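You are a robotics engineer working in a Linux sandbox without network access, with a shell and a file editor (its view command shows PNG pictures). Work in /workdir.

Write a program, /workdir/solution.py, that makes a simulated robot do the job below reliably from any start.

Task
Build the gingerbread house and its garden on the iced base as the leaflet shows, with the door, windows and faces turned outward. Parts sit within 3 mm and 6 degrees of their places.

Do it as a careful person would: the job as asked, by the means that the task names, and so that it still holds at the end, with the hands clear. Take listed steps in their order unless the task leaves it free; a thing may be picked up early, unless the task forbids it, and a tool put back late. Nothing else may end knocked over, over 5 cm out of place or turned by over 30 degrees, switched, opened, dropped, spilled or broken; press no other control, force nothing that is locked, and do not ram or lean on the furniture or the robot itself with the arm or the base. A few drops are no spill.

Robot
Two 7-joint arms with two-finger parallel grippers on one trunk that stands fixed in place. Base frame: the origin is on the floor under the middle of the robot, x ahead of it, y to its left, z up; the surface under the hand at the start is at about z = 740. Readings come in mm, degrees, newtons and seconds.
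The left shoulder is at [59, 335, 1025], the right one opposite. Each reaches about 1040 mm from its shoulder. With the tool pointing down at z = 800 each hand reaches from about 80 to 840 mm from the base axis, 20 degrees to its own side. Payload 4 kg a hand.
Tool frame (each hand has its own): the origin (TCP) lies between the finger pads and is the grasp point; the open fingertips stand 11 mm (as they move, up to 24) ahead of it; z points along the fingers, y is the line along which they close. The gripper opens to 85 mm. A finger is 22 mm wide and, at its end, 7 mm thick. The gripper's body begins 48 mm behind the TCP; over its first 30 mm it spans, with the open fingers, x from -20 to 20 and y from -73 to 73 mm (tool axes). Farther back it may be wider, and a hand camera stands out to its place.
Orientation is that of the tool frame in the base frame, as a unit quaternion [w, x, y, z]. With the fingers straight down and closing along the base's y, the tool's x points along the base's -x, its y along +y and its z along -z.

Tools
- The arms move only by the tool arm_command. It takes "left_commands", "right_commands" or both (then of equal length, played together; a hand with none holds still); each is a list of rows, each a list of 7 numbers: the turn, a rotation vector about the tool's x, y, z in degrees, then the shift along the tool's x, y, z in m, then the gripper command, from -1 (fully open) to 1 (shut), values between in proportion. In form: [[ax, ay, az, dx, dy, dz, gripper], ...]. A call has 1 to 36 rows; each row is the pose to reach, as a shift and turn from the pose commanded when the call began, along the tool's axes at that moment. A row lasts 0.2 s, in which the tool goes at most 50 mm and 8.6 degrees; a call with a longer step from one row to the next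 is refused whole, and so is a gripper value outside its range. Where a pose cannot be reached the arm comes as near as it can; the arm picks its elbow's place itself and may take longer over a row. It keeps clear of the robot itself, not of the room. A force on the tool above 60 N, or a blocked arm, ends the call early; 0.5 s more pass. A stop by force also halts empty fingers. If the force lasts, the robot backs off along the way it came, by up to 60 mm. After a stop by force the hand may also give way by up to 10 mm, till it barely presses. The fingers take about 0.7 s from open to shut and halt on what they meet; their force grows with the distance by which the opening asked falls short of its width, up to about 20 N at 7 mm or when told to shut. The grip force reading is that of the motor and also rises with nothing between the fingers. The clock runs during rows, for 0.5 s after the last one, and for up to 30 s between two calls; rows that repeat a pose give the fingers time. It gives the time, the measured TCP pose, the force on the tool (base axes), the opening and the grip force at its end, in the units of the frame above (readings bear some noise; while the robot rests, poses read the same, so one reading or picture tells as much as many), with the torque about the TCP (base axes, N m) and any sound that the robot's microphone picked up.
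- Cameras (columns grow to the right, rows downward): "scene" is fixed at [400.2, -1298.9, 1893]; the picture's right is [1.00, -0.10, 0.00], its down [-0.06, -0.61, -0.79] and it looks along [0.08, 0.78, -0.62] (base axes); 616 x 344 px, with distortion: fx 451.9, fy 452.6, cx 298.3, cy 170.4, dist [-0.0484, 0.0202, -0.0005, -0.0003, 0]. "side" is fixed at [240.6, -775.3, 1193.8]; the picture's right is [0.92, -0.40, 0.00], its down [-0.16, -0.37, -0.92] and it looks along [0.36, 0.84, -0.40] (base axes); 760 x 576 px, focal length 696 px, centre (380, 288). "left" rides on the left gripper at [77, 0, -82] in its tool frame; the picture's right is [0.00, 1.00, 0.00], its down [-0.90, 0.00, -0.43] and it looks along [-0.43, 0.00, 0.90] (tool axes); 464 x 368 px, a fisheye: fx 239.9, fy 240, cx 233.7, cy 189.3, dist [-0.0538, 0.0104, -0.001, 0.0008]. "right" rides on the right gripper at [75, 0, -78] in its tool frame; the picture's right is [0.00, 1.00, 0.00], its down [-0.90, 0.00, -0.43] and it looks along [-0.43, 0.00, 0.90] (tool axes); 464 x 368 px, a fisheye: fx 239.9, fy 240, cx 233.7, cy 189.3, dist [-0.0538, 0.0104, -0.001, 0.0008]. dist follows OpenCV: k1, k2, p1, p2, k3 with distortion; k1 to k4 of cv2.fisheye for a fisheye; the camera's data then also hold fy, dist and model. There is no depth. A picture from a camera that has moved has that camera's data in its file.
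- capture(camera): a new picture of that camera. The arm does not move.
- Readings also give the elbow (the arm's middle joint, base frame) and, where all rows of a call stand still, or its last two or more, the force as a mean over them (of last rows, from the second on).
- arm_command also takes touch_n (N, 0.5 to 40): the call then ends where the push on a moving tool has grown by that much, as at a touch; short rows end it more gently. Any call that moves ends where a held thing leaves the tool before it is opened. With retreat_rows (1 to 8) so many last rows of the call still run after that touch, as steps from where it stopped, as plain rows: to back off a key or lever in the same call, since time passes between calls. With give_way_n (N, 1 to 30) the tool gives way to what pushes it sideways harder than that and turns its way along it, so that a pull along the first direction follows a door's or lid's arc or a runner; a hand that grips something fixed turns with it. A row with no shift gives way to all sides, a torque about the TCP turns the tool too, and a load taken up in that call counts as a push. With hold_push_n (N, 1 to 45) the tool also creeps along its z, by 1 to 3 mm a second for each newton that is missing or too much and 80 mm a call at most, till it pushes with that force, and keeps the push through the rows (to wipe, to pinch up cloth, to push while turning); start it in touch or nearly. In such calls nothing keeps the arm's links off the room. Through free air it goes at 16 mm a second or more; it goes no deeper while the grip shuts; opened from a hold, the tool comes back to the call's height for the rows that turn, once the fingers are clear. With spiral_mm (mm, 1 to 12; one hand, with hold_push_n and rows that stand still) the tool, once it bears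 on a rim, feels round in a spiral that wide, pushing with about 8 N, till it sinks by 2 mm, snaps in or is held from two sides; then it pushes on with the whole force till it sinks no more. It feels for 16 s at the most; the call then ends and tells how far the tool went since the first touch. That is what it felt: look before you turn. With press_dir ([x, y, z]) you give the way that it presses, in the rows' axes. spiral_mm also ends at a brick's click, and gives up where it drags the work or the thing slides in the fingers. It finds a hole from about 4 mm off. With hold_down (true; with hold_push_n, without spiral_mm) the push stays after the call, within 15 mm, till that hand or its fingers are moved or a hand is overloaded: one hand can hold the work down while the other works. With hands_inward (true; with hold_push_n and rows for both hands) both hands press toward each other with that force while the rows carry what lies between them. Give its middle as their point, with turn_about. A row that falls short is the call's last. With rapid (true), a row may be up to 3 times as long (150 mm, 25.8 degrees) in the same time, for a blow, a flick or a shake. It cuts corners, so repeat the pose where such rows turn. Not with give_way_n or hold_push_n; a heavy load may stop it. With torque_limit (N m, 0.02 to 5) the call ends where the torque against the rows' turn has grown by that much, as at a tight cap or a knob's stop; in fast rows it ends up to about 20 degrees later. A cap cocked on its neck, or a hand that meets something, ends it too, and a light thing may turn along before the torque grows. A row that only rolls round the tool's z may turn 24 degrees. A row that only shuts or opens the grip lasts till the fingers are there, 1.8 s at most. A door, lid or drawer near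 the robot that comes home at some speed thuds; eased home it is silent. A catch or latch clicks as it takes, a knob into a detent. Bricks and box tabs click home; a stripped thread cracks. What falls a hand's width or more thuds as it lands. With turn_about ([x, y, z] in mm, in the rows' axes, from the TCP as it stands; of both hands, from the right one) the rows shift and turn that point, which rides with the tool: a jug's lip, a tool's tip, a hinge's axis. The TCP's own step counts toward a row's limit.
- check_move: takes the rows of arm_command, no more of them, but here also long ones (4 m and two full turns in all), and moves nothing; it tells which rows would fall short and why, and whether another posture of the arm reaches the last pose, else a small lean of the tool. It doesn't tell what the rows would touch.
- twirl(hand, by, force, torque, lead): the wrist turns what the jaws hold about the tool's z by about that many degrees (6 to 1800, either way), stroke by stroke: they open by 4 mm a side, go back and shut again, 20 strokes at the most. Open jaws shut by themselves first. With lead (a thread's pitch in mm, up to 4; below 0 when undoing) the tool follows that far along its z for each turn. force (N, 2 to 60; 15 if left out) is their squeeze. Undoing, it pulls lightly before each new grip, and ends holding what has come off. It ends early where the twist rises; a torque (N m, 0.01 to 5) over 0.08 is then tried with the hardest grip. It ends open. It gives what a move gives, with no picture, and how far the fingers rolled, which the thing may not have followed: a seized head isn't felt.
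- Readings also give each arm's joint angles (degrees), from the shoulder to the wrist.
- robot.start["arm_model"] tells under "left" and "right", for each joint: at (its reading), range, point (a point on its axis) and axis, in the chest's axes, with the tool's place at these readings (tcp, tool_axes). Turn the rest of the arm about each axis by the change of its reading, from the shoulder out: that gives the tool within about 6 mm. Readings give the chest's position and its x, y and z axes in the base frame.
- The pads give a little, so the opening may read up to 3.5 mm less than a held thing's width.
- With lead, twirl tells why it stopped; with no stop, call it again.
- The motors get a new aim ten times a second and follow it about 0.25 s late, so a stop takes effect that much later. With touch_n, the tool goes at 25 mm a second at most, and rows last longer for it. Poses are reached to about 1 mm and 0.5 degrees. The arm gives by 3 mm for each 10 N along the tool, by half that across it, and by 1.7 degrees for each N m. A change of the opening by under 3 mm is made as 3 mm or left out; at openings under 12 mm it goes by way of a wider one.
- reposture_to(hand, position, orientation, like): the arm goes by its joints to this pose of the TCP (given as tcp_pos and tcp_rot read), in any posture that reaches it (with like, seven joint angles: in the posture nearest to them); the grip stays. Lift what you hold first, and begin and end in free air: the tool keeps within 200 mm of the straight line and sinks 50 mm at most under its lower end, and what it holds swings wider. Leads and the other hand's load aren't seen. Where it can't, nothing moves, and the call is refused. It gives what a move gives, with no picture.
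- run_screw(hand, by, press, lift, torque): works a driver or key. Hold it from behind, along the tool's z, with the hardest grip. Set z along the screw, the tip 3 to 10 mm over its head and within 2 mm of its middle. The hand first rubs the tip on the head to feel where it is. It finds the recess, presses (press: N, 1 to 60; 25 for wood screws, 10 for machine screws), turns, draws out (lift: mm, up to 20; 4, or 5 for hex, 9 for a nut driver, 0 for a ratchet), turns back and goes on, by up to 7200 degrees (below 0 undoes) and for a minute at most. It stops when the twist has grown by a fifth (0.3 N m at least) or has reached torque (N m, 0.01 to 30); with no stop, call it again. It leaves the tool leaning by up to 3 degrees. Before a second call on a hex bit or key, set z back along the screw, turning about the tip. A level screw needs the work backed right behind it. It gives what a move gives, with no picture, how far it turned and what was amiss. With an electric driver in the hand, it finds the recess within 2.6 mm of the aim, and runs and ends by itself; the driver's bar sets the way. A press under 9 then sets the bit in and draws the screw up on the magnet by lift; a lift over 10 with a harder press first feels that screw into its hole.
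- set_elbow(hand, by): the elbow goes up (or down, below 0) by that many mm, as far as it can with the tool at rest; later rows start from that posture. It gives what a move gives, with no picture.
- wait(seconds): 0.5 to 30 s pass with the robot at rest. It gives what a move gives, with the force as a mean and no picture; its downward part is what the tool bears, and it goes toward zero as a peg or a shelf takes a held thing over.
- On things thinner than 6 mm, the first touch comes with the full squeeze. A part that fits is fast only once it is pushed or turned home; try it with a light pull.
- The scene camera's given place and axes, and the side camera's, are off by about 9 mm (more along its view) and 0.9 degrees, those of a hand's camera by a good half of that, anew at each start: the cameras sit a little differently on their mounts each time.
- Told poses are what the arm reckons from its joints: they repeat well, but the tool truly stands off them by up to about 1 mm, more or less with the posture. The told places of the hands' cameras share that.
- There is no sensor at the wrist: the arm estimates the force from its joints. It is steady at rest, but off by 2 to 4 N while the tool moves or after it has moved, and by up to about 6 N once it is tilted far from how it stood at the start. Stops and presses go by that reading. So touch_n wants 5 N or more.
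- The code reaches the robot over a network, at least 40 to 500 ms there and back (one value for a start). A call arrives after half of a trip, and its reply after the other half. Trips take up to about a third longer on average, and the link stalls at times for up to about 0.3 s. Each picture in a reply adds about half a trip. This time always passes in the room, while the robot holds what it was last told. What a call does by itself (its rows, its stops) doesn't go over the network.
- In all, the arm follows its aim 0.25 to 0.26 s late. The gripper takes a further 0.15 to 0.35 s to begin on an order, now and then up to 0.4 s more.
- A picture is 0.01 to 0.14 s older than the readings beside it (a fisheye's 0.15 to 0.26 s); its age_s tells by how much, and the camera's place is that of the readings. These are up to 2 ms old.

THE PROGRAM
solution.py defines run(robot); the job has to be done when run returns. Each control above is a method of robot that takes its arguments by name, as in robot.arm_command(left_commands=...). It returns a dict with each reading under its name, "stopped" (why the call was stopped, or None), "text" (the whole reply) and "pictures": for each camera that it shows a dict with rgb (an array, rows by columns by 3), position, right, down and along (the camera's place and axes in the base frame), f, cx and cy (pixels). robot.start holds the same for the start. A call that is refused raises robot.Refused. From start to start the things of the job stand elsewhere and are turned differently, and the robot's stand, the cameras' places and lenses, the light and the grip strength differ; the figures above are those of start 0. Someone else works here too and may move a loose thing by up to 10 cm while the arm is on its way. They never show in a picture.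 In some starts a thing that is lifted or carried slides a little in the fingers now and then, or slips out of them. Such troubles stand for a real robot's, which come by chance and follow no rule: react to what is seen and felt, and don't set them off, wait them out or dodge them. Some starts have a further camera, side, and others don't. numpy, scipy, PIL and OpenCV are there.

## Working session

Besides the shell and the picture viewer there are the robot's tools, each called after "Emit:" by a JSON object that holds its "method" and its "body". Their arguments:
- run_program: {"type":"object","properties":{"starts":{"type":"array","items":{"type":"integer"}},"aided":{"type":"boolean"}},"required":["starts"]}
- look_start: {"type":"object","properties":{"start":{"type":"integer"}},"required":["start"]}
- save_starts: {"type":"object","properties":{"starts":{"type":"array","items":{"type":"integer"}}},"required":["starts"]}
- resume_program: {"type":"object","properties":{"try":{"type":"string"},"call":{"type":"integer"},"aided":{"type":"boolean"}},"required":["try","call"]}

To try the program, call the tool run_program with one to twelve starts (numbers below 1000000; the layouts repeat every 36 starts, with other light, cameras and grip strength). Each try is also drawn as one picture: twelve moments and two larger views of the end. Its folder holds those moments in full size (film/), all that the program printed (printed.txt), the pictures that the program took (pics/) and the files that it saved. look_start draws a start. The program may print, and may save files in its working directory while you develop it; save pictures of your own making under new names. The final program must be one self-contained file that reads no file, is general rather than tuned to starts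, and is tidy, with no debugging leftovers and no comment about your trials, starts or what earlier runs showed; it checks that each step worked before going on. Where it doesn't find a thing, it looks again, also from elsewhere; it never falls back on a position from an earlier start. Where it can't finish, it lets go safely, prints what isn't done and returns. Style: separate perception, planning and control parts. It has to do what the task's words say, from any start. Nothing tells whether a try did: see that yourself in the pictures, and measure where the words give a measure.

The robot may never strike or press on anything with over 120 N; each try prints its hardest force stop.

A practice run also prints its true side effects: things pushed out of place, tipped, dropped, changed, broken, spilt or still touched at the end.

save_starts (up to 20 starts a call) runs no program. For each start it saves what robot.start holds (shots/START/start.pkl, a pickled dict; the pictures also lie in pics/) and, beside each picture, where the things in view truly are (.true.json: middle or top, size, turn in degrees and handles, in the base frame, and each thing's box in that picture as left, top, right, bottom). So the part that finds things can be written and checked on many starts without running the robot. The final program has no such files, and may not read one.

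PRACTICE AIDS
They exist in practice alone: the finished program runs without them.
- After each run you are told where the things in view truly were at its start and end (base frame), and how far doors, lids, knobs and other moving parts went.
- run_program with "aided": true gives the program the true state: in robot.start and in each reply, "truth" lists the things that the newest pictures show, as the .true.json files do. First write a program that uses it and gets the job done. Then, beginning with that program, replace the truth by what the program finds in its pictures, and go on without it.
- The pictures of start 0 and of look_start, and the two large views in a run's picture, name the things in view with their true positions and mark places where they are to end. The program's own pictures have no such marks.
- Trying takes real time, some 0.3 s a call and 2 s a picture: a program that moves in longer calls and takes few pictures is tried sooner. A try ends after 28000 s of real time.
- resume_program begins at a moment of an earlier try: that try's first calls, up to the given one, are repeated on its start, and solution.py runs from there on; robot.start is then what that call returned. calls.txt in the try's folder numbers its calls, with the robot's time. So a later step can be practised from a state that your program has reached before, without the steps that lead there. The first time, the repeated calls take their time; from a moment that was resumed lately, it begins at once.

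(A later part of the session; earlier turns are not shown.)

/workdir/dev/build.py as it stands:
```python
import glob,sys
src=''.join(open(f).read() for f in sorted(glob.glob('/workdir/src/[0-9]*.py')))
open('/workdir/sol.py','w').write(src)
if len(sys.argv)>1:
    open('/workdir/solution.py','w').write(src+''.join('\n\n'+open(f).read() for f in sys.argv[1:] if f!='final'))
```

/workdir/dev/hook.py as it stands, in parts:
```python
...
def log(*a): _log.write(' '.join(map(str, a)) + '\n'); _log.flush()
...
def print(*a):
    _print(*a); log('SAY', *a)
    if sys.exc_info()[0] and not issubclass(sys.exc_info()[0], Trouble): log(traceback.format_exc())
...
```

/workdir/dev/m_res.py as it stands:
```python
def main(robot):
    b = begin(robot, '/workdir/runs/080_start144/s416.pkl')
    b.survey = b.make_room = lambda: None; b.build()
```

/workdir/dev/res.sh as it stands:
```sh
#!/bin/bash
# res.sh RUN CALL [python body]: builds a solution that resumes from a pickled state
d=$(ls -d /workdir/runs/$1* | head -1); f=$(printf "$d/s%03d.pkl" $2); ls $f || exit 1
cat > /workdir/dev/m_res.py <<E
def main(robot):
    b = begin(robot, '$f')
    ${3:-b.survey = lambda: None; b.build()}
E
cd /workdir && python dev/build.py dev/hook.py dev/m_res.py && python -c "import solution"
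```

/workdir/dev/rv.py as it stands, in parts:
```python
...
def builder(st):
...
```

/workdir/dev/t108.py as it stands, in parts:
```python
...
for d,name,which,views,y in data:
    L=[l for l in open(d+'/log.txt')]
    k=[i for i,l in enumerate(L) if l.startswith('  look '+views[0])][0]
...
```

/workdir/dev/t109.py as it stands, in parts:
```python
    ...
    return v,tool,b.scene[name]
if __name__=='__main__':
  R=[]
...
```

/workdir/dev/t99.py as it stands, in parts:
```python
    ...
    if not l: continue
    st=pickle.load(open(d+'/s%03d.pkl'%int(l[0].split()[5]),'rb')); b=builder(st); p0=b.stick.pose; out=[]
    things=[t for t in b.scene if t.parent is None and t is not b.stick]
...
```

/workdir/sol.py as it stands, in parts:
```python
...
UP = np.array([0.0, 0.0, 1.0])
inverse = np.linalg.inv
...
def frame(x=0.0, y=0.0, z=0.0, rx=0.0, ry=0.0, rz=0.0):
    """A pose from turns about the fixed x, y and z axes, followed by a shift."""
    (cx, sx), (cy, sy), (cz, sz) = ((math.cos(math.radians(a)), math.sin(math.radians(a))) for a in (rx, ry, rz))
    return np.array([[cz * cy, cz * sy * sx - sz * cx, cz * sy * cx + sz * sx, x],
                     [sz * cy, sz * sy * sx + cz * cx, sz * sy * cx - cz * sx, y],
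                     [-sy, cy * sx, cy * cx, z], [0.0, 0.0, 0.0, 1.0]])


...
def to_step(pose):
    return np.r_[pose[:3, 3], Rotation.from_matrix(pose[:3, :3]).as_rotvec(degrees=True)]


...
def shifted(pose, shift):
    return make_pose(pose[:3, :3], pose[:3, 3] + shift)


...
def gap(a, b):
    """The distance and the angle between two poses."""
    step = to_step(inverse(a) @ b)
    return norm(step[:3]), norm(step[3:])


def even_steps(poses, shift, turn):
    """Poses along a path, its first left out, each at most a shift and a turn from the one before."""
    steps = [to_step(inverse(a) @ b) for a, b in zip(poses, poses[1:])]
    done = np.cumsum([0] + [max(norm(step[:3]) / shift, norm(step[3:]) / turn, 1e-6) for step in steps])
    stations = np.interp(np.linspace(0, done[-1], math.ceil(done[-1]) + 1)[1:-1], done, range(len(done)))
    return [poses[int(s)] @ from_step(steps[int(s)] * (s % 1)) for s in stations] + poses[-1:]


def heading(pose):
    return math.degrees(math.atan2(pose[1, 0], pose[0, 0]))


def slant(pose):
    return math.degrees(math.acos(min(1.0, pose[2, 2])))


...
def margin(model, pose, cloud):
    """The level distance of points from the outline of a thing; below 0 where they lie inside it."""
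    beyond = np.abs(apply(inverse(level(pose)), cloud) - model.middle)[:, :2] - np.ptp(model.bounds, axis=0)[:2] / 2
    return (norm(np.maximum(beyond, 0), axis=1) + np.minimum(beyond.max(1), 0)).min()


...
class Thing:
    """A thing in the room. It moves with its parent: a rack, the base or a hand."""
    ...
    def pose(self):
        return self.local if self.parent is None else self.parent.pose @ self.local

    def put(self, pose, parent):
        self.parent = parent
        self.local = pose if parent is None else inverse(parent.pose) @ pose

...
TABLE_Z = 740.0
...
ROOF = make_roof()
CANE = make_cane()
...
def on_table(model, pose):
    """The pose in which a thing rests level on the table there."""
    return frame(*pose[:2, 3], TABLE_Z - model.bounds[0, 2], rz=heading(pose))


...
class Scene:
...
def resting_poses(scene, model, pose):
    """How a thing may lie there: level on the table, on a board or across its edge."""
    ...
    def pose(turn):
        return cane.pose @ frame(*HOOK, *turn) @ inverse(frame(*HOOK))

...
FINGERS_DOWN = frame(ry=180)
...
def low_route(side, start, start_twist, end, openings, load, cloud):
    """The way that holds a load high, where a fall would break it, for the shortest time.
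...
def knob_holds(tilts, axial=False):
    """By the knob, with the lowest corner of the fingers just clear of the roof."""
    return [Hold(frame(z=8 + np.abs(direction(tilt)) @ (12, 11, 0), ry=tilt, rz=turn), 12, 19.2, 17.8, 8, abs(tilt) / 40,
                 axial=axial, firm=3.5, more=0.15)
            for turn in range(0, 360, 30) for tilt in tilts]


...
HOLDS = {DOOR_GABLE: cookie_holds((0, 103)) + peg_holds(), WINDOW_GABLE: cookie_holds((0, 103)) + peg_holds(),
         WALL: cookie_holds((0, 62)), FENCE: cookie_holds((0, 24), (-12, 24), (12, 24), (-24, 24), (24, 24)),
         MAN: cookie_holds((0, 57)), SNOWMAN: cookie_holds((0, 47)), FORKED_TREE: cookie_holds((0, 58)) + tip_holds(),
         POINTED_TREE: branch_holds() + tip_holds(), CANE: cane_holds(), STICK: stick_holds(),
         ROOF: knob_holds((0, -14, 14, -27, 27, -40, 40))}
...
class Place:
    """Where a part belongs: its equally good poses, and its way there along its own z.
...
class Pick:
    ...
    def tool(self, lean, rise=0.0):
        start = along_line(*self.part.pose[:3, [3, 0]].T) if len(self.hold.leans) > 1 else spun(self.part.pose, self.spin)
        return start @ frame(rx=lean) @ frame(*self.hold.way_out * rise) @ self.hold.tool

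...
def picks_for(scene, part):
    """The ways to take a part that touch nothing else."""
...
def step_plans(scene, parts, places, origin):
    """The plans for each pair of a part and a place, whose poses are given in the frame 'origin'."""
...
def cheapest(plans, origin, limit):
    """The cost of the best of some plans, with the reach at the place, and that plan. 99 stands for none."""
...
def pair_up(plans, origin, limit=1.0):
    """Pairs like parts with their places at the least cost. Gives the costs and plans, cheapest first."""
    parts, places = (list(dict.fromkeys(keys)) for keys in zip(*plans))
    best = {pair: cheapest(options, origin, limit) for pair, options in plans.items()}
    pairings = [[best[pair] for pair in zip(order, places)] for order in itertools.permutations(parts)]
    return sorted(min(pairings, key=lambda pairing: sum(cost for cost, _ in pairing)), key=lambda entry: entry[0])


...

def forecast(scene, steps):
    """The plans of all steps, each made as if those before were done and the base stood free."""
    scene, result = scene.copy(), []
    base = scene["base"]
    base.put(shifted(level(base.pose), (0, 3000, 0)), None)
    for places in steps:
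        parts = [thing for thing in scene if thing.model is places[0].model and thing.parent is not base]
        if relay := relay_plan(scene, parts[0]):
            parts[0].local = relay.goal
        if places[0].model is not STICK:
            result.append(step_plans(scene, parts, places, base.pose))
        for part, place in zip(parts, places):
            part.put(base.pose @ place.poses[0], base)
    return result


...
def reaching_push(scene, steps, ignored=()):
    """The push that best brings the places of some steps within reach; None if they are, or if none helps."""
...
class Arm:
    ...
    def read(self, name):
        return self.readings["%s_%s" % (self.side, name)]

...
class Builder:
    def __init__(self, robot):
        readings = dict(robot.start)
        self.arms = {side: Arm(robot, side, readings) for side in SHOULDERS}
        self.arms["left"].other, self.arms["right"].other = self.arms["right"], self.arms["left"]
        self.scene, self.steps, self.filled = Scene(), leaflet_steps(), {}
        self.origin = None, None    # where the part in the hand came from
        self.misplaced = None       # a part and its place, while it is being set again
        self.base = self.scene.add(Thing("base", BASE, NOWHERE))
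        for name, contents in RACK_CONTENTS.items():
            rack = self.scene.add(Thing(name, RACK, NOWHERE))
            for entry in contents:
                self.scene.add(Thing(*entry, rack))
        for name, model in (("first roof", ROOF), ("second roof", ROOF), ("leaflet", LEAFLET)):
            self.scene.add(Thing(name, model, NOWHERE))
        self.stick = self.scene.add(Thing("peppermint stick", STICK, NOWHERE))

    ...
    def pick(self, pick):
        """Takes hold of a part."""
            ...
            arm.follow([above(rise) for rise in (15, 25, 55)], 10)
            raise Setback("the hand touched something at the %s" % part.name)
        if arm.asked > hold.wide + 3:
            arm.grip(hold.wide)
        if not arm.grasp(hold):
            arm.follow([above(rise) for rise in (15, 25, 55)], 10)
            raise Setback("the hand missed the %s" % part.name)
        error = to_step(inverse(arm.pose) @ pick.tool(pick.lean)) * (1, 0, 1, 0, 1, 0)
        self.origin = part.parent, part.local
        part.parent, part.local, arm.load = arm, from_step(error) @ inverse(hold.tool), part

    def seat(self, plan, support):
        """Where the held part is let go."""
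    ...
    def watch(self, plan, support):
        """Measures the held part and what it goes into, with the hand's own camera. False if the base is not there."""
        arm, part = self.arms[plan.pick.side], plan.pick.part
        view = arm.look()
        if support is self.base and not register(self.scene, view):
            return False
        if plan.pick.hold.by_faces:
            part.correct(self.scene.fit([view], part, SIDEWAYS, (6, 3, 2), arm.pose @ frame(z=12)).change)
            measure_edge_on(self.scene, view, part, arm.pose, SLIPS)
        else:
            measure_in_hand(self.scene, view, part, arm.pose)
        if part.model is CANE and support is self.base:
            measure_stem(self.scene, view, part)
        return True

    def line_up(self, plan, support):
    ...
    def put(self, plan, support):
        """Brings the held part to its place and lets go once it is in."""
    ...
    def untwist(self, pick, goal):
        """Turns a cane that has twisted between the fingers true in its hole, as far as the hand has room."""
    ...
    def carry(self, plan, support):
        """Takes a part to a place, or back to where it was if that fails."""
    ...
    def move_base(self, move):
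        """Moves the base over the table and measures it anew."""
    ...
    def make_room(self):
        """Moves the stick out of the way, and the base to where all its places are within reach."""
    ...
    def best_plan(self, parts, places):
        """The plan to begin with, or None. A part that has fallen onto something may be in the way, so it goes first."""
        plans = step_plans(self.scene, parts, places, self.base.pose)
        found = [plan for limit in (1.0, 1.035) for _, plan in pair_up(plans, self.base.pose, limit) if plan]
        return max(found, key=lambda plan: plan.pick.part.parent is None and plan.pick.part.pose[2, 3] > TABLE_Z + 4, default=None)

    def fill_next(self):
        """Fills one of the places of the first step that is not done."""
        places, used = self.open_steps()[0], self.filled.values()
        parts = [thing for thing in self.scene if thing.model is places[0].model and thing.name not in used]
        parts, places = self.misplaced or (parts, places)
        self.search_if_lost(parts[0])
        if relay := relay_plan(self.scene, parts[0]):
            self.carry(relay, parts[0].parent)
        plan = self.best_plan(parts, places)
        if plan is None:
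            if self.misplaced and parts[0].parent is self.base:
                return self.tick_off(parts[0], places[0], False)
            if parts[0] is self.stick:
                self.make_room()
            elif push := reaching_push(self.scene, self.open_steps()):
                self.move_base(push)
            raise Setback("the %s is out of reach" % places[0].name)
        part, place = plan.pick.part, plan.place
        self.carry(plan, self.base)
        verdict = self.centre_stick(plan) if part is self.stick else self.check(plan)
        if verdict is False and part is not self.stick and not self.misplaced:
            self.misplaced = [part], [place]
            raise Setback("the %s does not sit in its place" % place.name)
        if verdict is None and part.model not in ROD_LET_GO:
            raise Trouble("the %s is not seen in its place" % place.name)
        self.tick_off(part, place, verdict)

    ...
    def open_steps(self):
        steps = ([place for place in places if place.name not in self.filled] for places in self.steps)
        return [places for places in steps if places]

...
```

```bash
cd /workdir && cat > dev/ed44.py <<'E'
from dev.ed import *
sub(6,'''                if part.model is CANE and support is self.base:
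                    self.untwist(plan.pick, goal)
''','''                if part.model is CANE and support is self.base:
                    part.local = held
                    self.untwist(plan.pick, goal)
''')
E
python -m dev.ed44; cat > dev/t115.py <<'E'
# share of fallen roofs for which there is a plan
from dev.rv import *
import sys, re
rng=np.random.default_rng(int(sys.argv[1])); out=[]
def falls():
  for run in sorted(glob.glob('runs/080_start*'))[int(sys.argv[1])::2]:
    for m in re.finditer(r'PICK (\w+ roof) (\w+) call (\d+)',open(run+'/log.txt').read()):
        st=pickle.load(open(run+'/s%03d.pkl'%int(m[3]),'rb')); b=builder(st)
        roof=b.scene[m[1]]
        if roof.parent or slant(roof.pose)>3: continue
        places=b.open_steps()[0]; parts=[t for t in b.scene if t.model is ROOF and t.name not in b.filled.values()]
        plan=b.best_plan(parts,places); 
        if plan is None: continue
        roof=plan.pick.part; home=roof.pose
        arm=b.arms[plan.pick.side]; tool=plan.pick.tool(0); 
        load=Thing('x',ROOF,inverse(plan.pick.hold.tool))
        cloud=b.scene.cloud(without=[roof])
        way=low_route(arm.side,shifted(tool,UP*15),plan.pick.twist,b.base.pose@plan.tools[1],(20,20),load,cloud)
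        way=even_steps(way,28.,7.8)
        tall=cloud[cloud[:,2]>TABLE_Z+22]
        for k in range(6):
            for _ in range(30):
                p=way[rng.integers(len(way))]@load.local
                p=frame(*(p[:2,3]+rng.normal(0,25,2)),750,rz=heading(p)+rng.normal(0,15))
                if margin(ROOF,on_table(ROOF,p),tall*(1,1,0)+(0,0,744))>1: break
            else: continue
            ps=resting_poses(b.scene,ROOF,p); p=ps[rng.integers(len(ps))]
            roof.put(p,None); yield run,b,roof,parts,places,home; roof.put(home,None)
if __name__=='__main__':
  base=HOLDS[ROOF]
  for run,b,roof,parts,places,home in falls():
    def ok():
        plans=step_plans(b.scene,parts,places,b.base.pose)
        return any(pl and pl.pick.part is roof for limit in (1.0,1.035) for _,pl in pair_up(plans,b.base.pose,limit))
    HOLDS[ROOF]=base; a=ok()
    if not a:
        n=len(picks_for(b.scene,roof))
        HOLDS[ROOF]=base+knob_holds((-53,53),True); c=ok(); HOLDS[ROOF]=base
        out.append((run,_state:=(roof.name,roof.pose,home,[p.name for p in places],[p.name for p in parts],{t.name:(t.local,getattr(t.parent,'name',None)) for t in b.scene},dict(b.filled))))
        print(run,roof.name,roof.pose[:3,3].round(),round(slant(roof.pose)),'picks',n,'with53',c,flush=True)
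    else: print('ok',flush=True)
  pickle.dump(out,open('/tmp/falls%s.pkl'%sys.argv[1],'wb'))
E
python dev/build.py; time (python -m dev.t115 0 > /tmp/f0.txt & python -m dev.t115 1 > /tmp/f1.txt; wait); cat /tmp/f0.txt /tmp/f1.txt | grep -c ok; cat /tmp/f0.txt /tmp/f1.txt | grep -v ok
```

```text
161
runs/080_start144 first roof [327. -74. 740.] 0 picks 0 with53 False
runs/080_start146 first roof [662.  -9. 740.] 0 picks 0 with53 False
runs/080_start146 first roof [654. -29. 740.] 0 picks 0 with53 False
runs/080_start148 first roof [394. -63. 740.] 0 picks 0 with53 False
runs/080_start148 first roof [423. -16. 740.] 0 picks 0 with53 False
runs/080_start150 second roof [608. -61. 740.] 0 picks 0 with53 False
runs/080_start152 second roof [684. 287. 740.] 0 picks 0 with53 False
runs/080_start154 second roof [668. 134. 740.] 0 picks 0 with53 False
runs/080_start145 second roof [368. -65. 740.] 0 picks 2 with53 False
runs/080_start145 first roof [639.  28. 740.] 0 picks 0 with53 False
runs/080_start145 first roof [636. 142. 740.] 0 picks 2 with53 False
runs/080_start147 second roof [677.  93. 740.] 0 picks 6 with53 False
runs/080_start151 second roof [342. 141. 740.] 0 picks 42 with53 False
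real	4m56.372s
user	8m34.258s
sys	0m3.454s
```

```bash
cd /workdir && cat > dev/ed45.py <<'E'
from dev.ed import *
sub(4,'''def forecast(scene, steps):''','''def return_plan(scene, roof, home):
    """The plan that lays a roof that has fallen awkwardly back where it first lay; None if it lies there or cannot get there."""
    place = Place("old place", ROOF, [home], drop=0.5)
    if gap(roof.pose, home)[0] < 20:
        return None
    return cheapest(step_plans(scene, [roof], [place], np.eye(4))[roof, place], np.eye(4), 1.0)[1]


def forecast(scene, steps):''')
sub(6,'''        self.misplaced = None       # a part''','''        self.homes = {}             # where each roof lay when it was first picked up
        self.misplaced = None       # a part''')
sub(6,'''        self.origin = part.parent, part.local
''','''        self.origin = part.parent, part.local
        if part.model is ROOF:
            self.homes.setdefault(part, part.pose)
''')
sub(6,'''            if parts[0] is self.stick:
                self.make_room()
            elif push := reaching_push(self.scene, self.open_steps()):
                self.move_base(push)
            raise Setback''','''            self.bring_within_reach(parts[0])
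            raise Setback''')
sub(6,'''    def fill_next(self):''','''    def bring_within_reach(self, part):
        """Moves a part that cannot be taken to its place as it lies, or else the base."""
        if part is self.stick:
            self.make_room()
        elif part in self.homes and (plan := return_plan(self.scene, part, self.homes[part])):
            self.carry(plan, None)
        elif push := reaching_push(self.scene, self.open_steps()):
            self.move_base(push)

    def fill_next(self):''')
E
python -m dev.ed45; python dev/build.py; cat > dev/t116.py <<'E'
from dev.rv import *
st=pickle.load(open('runs/080_start148/end.pkl','rb')); b=builder(st)
home=pickle.load(open('runs/080_start148/s219.pkl','rb'))['things']['second roof'][0]
roof=b.scene['second roof']; p=return_plan(b.scene,roof,home); print(home, p and (p.pick.side,p.cost,to_step(p.pick.hold.tool@FINGERS_DOWN)))
for f in (0,1):
  for run,(name,pose,home,places,parts,things,filled) in pickle.load(open('/tmp/falls%d.pkl'%f,'rb')):
    b=builder(pickle.load(open(run+'/end.pkl','rb')))
    for n,(l,p) in things.items(): b.scene[n].local=l; b.scene[n].parent=b.scene.things.get(p)
    roof=b.scene[name]; valid=len(resting_poses(b.scene,ROOF,pose))==1
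    p=return_plan(b.scene,roof,home)
    print(run,name,pose[:3,3],valid,p and p.cost)
E
python -m dev.t116; cp runs/080_start148/end.pkl runs/080_start148/s234.pkl; sed -n 228,240p runs/080_start148/calls.txt | cut -c1-150
```

```text
[[ -0.36   0.93  -0.   499.37]
 [ -0.93  -0.36   0.   423.  ]
 [ -0.     0.     1.   740.  ]
 [  0.     0.     0.     1.  ]] ('left', np.float64(1.1627533542581743), array([   2.77,    4.8 ,   34.57,  -28.18,  -16.27, -117.39]))
runs/080_start144 first roof [327.48 -73.77 740.  ] False None
runs/080_start146 first roof [662.2   -8.92 740.  ] False None
runs/080_start146 first roof [653.58 -29.26 740.  ] False None
runs/080_start148 first roof [394.1  -63.46 740.  ] False None
runs/080_start148 first roof [423.02 -16.26 740.  ] False None
runs/080_start150 second roof [608.16 -60.55 740.  ] False None
runs/080_start152 second roof [684.19 287.28 740.  ] False None
runs/080_start154 second roof [667.52 133.72 740.  ] False None
runs/080_start145 second roof [368.22 -65.46 740.  ] False 3.2078737932447146
runs/080_start145 first roof [638.8   28.34 740.  ] False None
runs/080_start145 first roof [636.07 142.05 740.  ] False 8.15594253706853
runs/080_start147 second roof [677.21  93.47 740.  ] False 0.6003455548824368
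runs/080_start151 second roof [342.18 140.91 740.  ] True 0.3618509824138528
228 623.1 s arm_command
229 625.0 s arm_command
230 625.1 s capture
231 632.5 s arm_command
232 632.7 s capture
233 635.5 s arm_command
234 635.7 s capture
235 664.2 s arm_command
236 669.2 s arm_command
```

```bash
cd /workdir && python - <<'E'
import pickle
st=pickle.load(open('runs/080_start148/v234.pkl','rb'))[2]; e=pickle.load(open('runs/080_start148/end.pkl','rb'))
st['things']=e['things']; pickle.dump(st,open('runs/080_start148/s234.pkl','wb'))
E
dev/res.sh 080_start148 234 "b.survey = b.make_room = lambda: None; b.homes[b.scene['second roof']] = pickle.load(open('/workdir/runs/080_start148/s219.pkl','rb'))['things']['second roof'][0]; until(b,'man'); b.build()"
```

```text
/workdir/runs/080_start148/s234.pkl
```

Emit:
{"method": "resume_program", "body": {"try": "runs/080_start148", "call": 234}}

```text
start 148: the program ran to its end; ended at 797 s after 54 calls; force stops 0; side effects: none; picture: runs/083_start148/film.png
truly, at the start (base frame, mm): iced gingerbread base middle [507.0, 30.0, 754.0], turned -178.0 degrees; gingerbread wall middle [657.0, 327.0, 783.0], turned -86.0 degrees; gingerbread wall middle [705.0, 330.0, 783.0], turned -86.0 degrees; gingerbread door gable middle [753.0, 334.0, 813.0], turned -86.0 degrees; gingerbread window gable middle [801.0, 337.0, 813.0], turned -86.0 degrees; gingerbread fence middle [640.0, -193.0, 770.0], turned -75.0 degrees; gingerbread fence middle [667.0, -293.0, 770.0], turned -75.0 degrees; gingerbread man middle [698.0, -159.0, 787.0], turned -75.0 degrees; snowman cookie middle [717.0, -231.0, 781.0], turned -75.0 degrees; forked tree cookie middle [766.0, -160.0, 790.0], turned -75.0 degrees; pointed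 tree cookie middle [792.0, -260.0, 794.0], turned -75.0 degrees; gingerbread roof middle [498.0, 423.0, 753.0], turned -111.0 degrees; candy cane middle [718.0, -313.0, 784.0], turned -75.0 degrees; gingerbread roof middle [485.0, -286.0, 753.0], turned 145.0 degrees; candy cane middle [757.0, -303.0, 784.0], turned -75.0 degrees; peppermint stick middle [481.0, 162.0, 745.0], turned 153.0 degrees
truly, at the end (base frame, mm): iced gingerbread base middle [541.0, 6.0, 748.0], turned -177.0 degrees; gingerbread wall middle [523.0, -30.0, 793.0], turned -87.0 degrees; gingerbread wall middle [623.0, -25.0, 793.0], turned 93.0 degrees; gingerbread door gable middle [570.0, 22.0, 811.0], turned -177.0 degrees; gingerbread window gable middle [576.0, -77.0, 811.0], turned 3.0 degrees; gingerbread fence middle [640.0, -193.0, 770.0], turned -75.0 degrees; gingerbread fence middle [667.0, -293.0, 770.0], turned -75.0 degrees; gingerbread man middle [497.0, 76.0, 785.0], turned -177.0 degrees; snowman cookie middle [717.0, -231.0, 781.0], turned -75.0 degrees; forked tree cookie middle [766.0, -160.0, 790.0], turned -75.0 degrees; pointed tree cookie middle [792.0, -260.0, 794.0], turned -75.0 degrees; gingerbread roof middle [622.0, -25.0, 854.0], turned 4.0 degrees; candy cane middle [718.0, -314.0, 784.0], turned -75.0 degrees; gingerbread roof middle [524.0, -30.0, 854.0], turned -177.0 degrees; candy cane middle [757.0, -303.0, 784.0], turned -75.0 degrees; peppermint stick middle [491.0, 239.0, 745.0], turned 90.0 degrees
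Setback: the left roof is out of reach.
```

```bash
cd /workdir && python dev/build.py final && python -c "import solution" && wc -l solution.py && head -30 solution.py && grep -n -i "pickle\|open(\|log(\|truth\|start [0-9]\|trial\|debug\|TODO" solution.py; cp solution.py final_v1.py
```

```text
2363 solution.py
"""Builds the gingerbread house and its garden on the iced base, as the leaflet shows.

Lengths are in mm, angles in degrees, poses are 4 x 4 matrices. The parts of this file:
geometry, the kit, perception, planning, control and the job itself.
"""
import contextlib
import functools
import itertools
import math

import cv2
import numpy as np
from scipy.optimize import linprog
from scipy.spatial.transform import Rotation

# =====================================================================================
# Geometry
# =====================================================================================

UP = np.array([0.0, 0.0, 1.0])
inverse = np.linalg.inv
norm = np.linalg.norm


def unit(v):
    v = np.asarray(v, float)
    return v / np.maximum(norm(v, axis=-1, keepdims=True), 1e-9)


def dot(a, b):
500:    red, light, blue = np.moveaxis(np.log((rgb + 3) / (table_colour + 3)), -1, 0)
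595:        tints = np.log((colours + 3) / (colours[:, 1:2] + 3))
```

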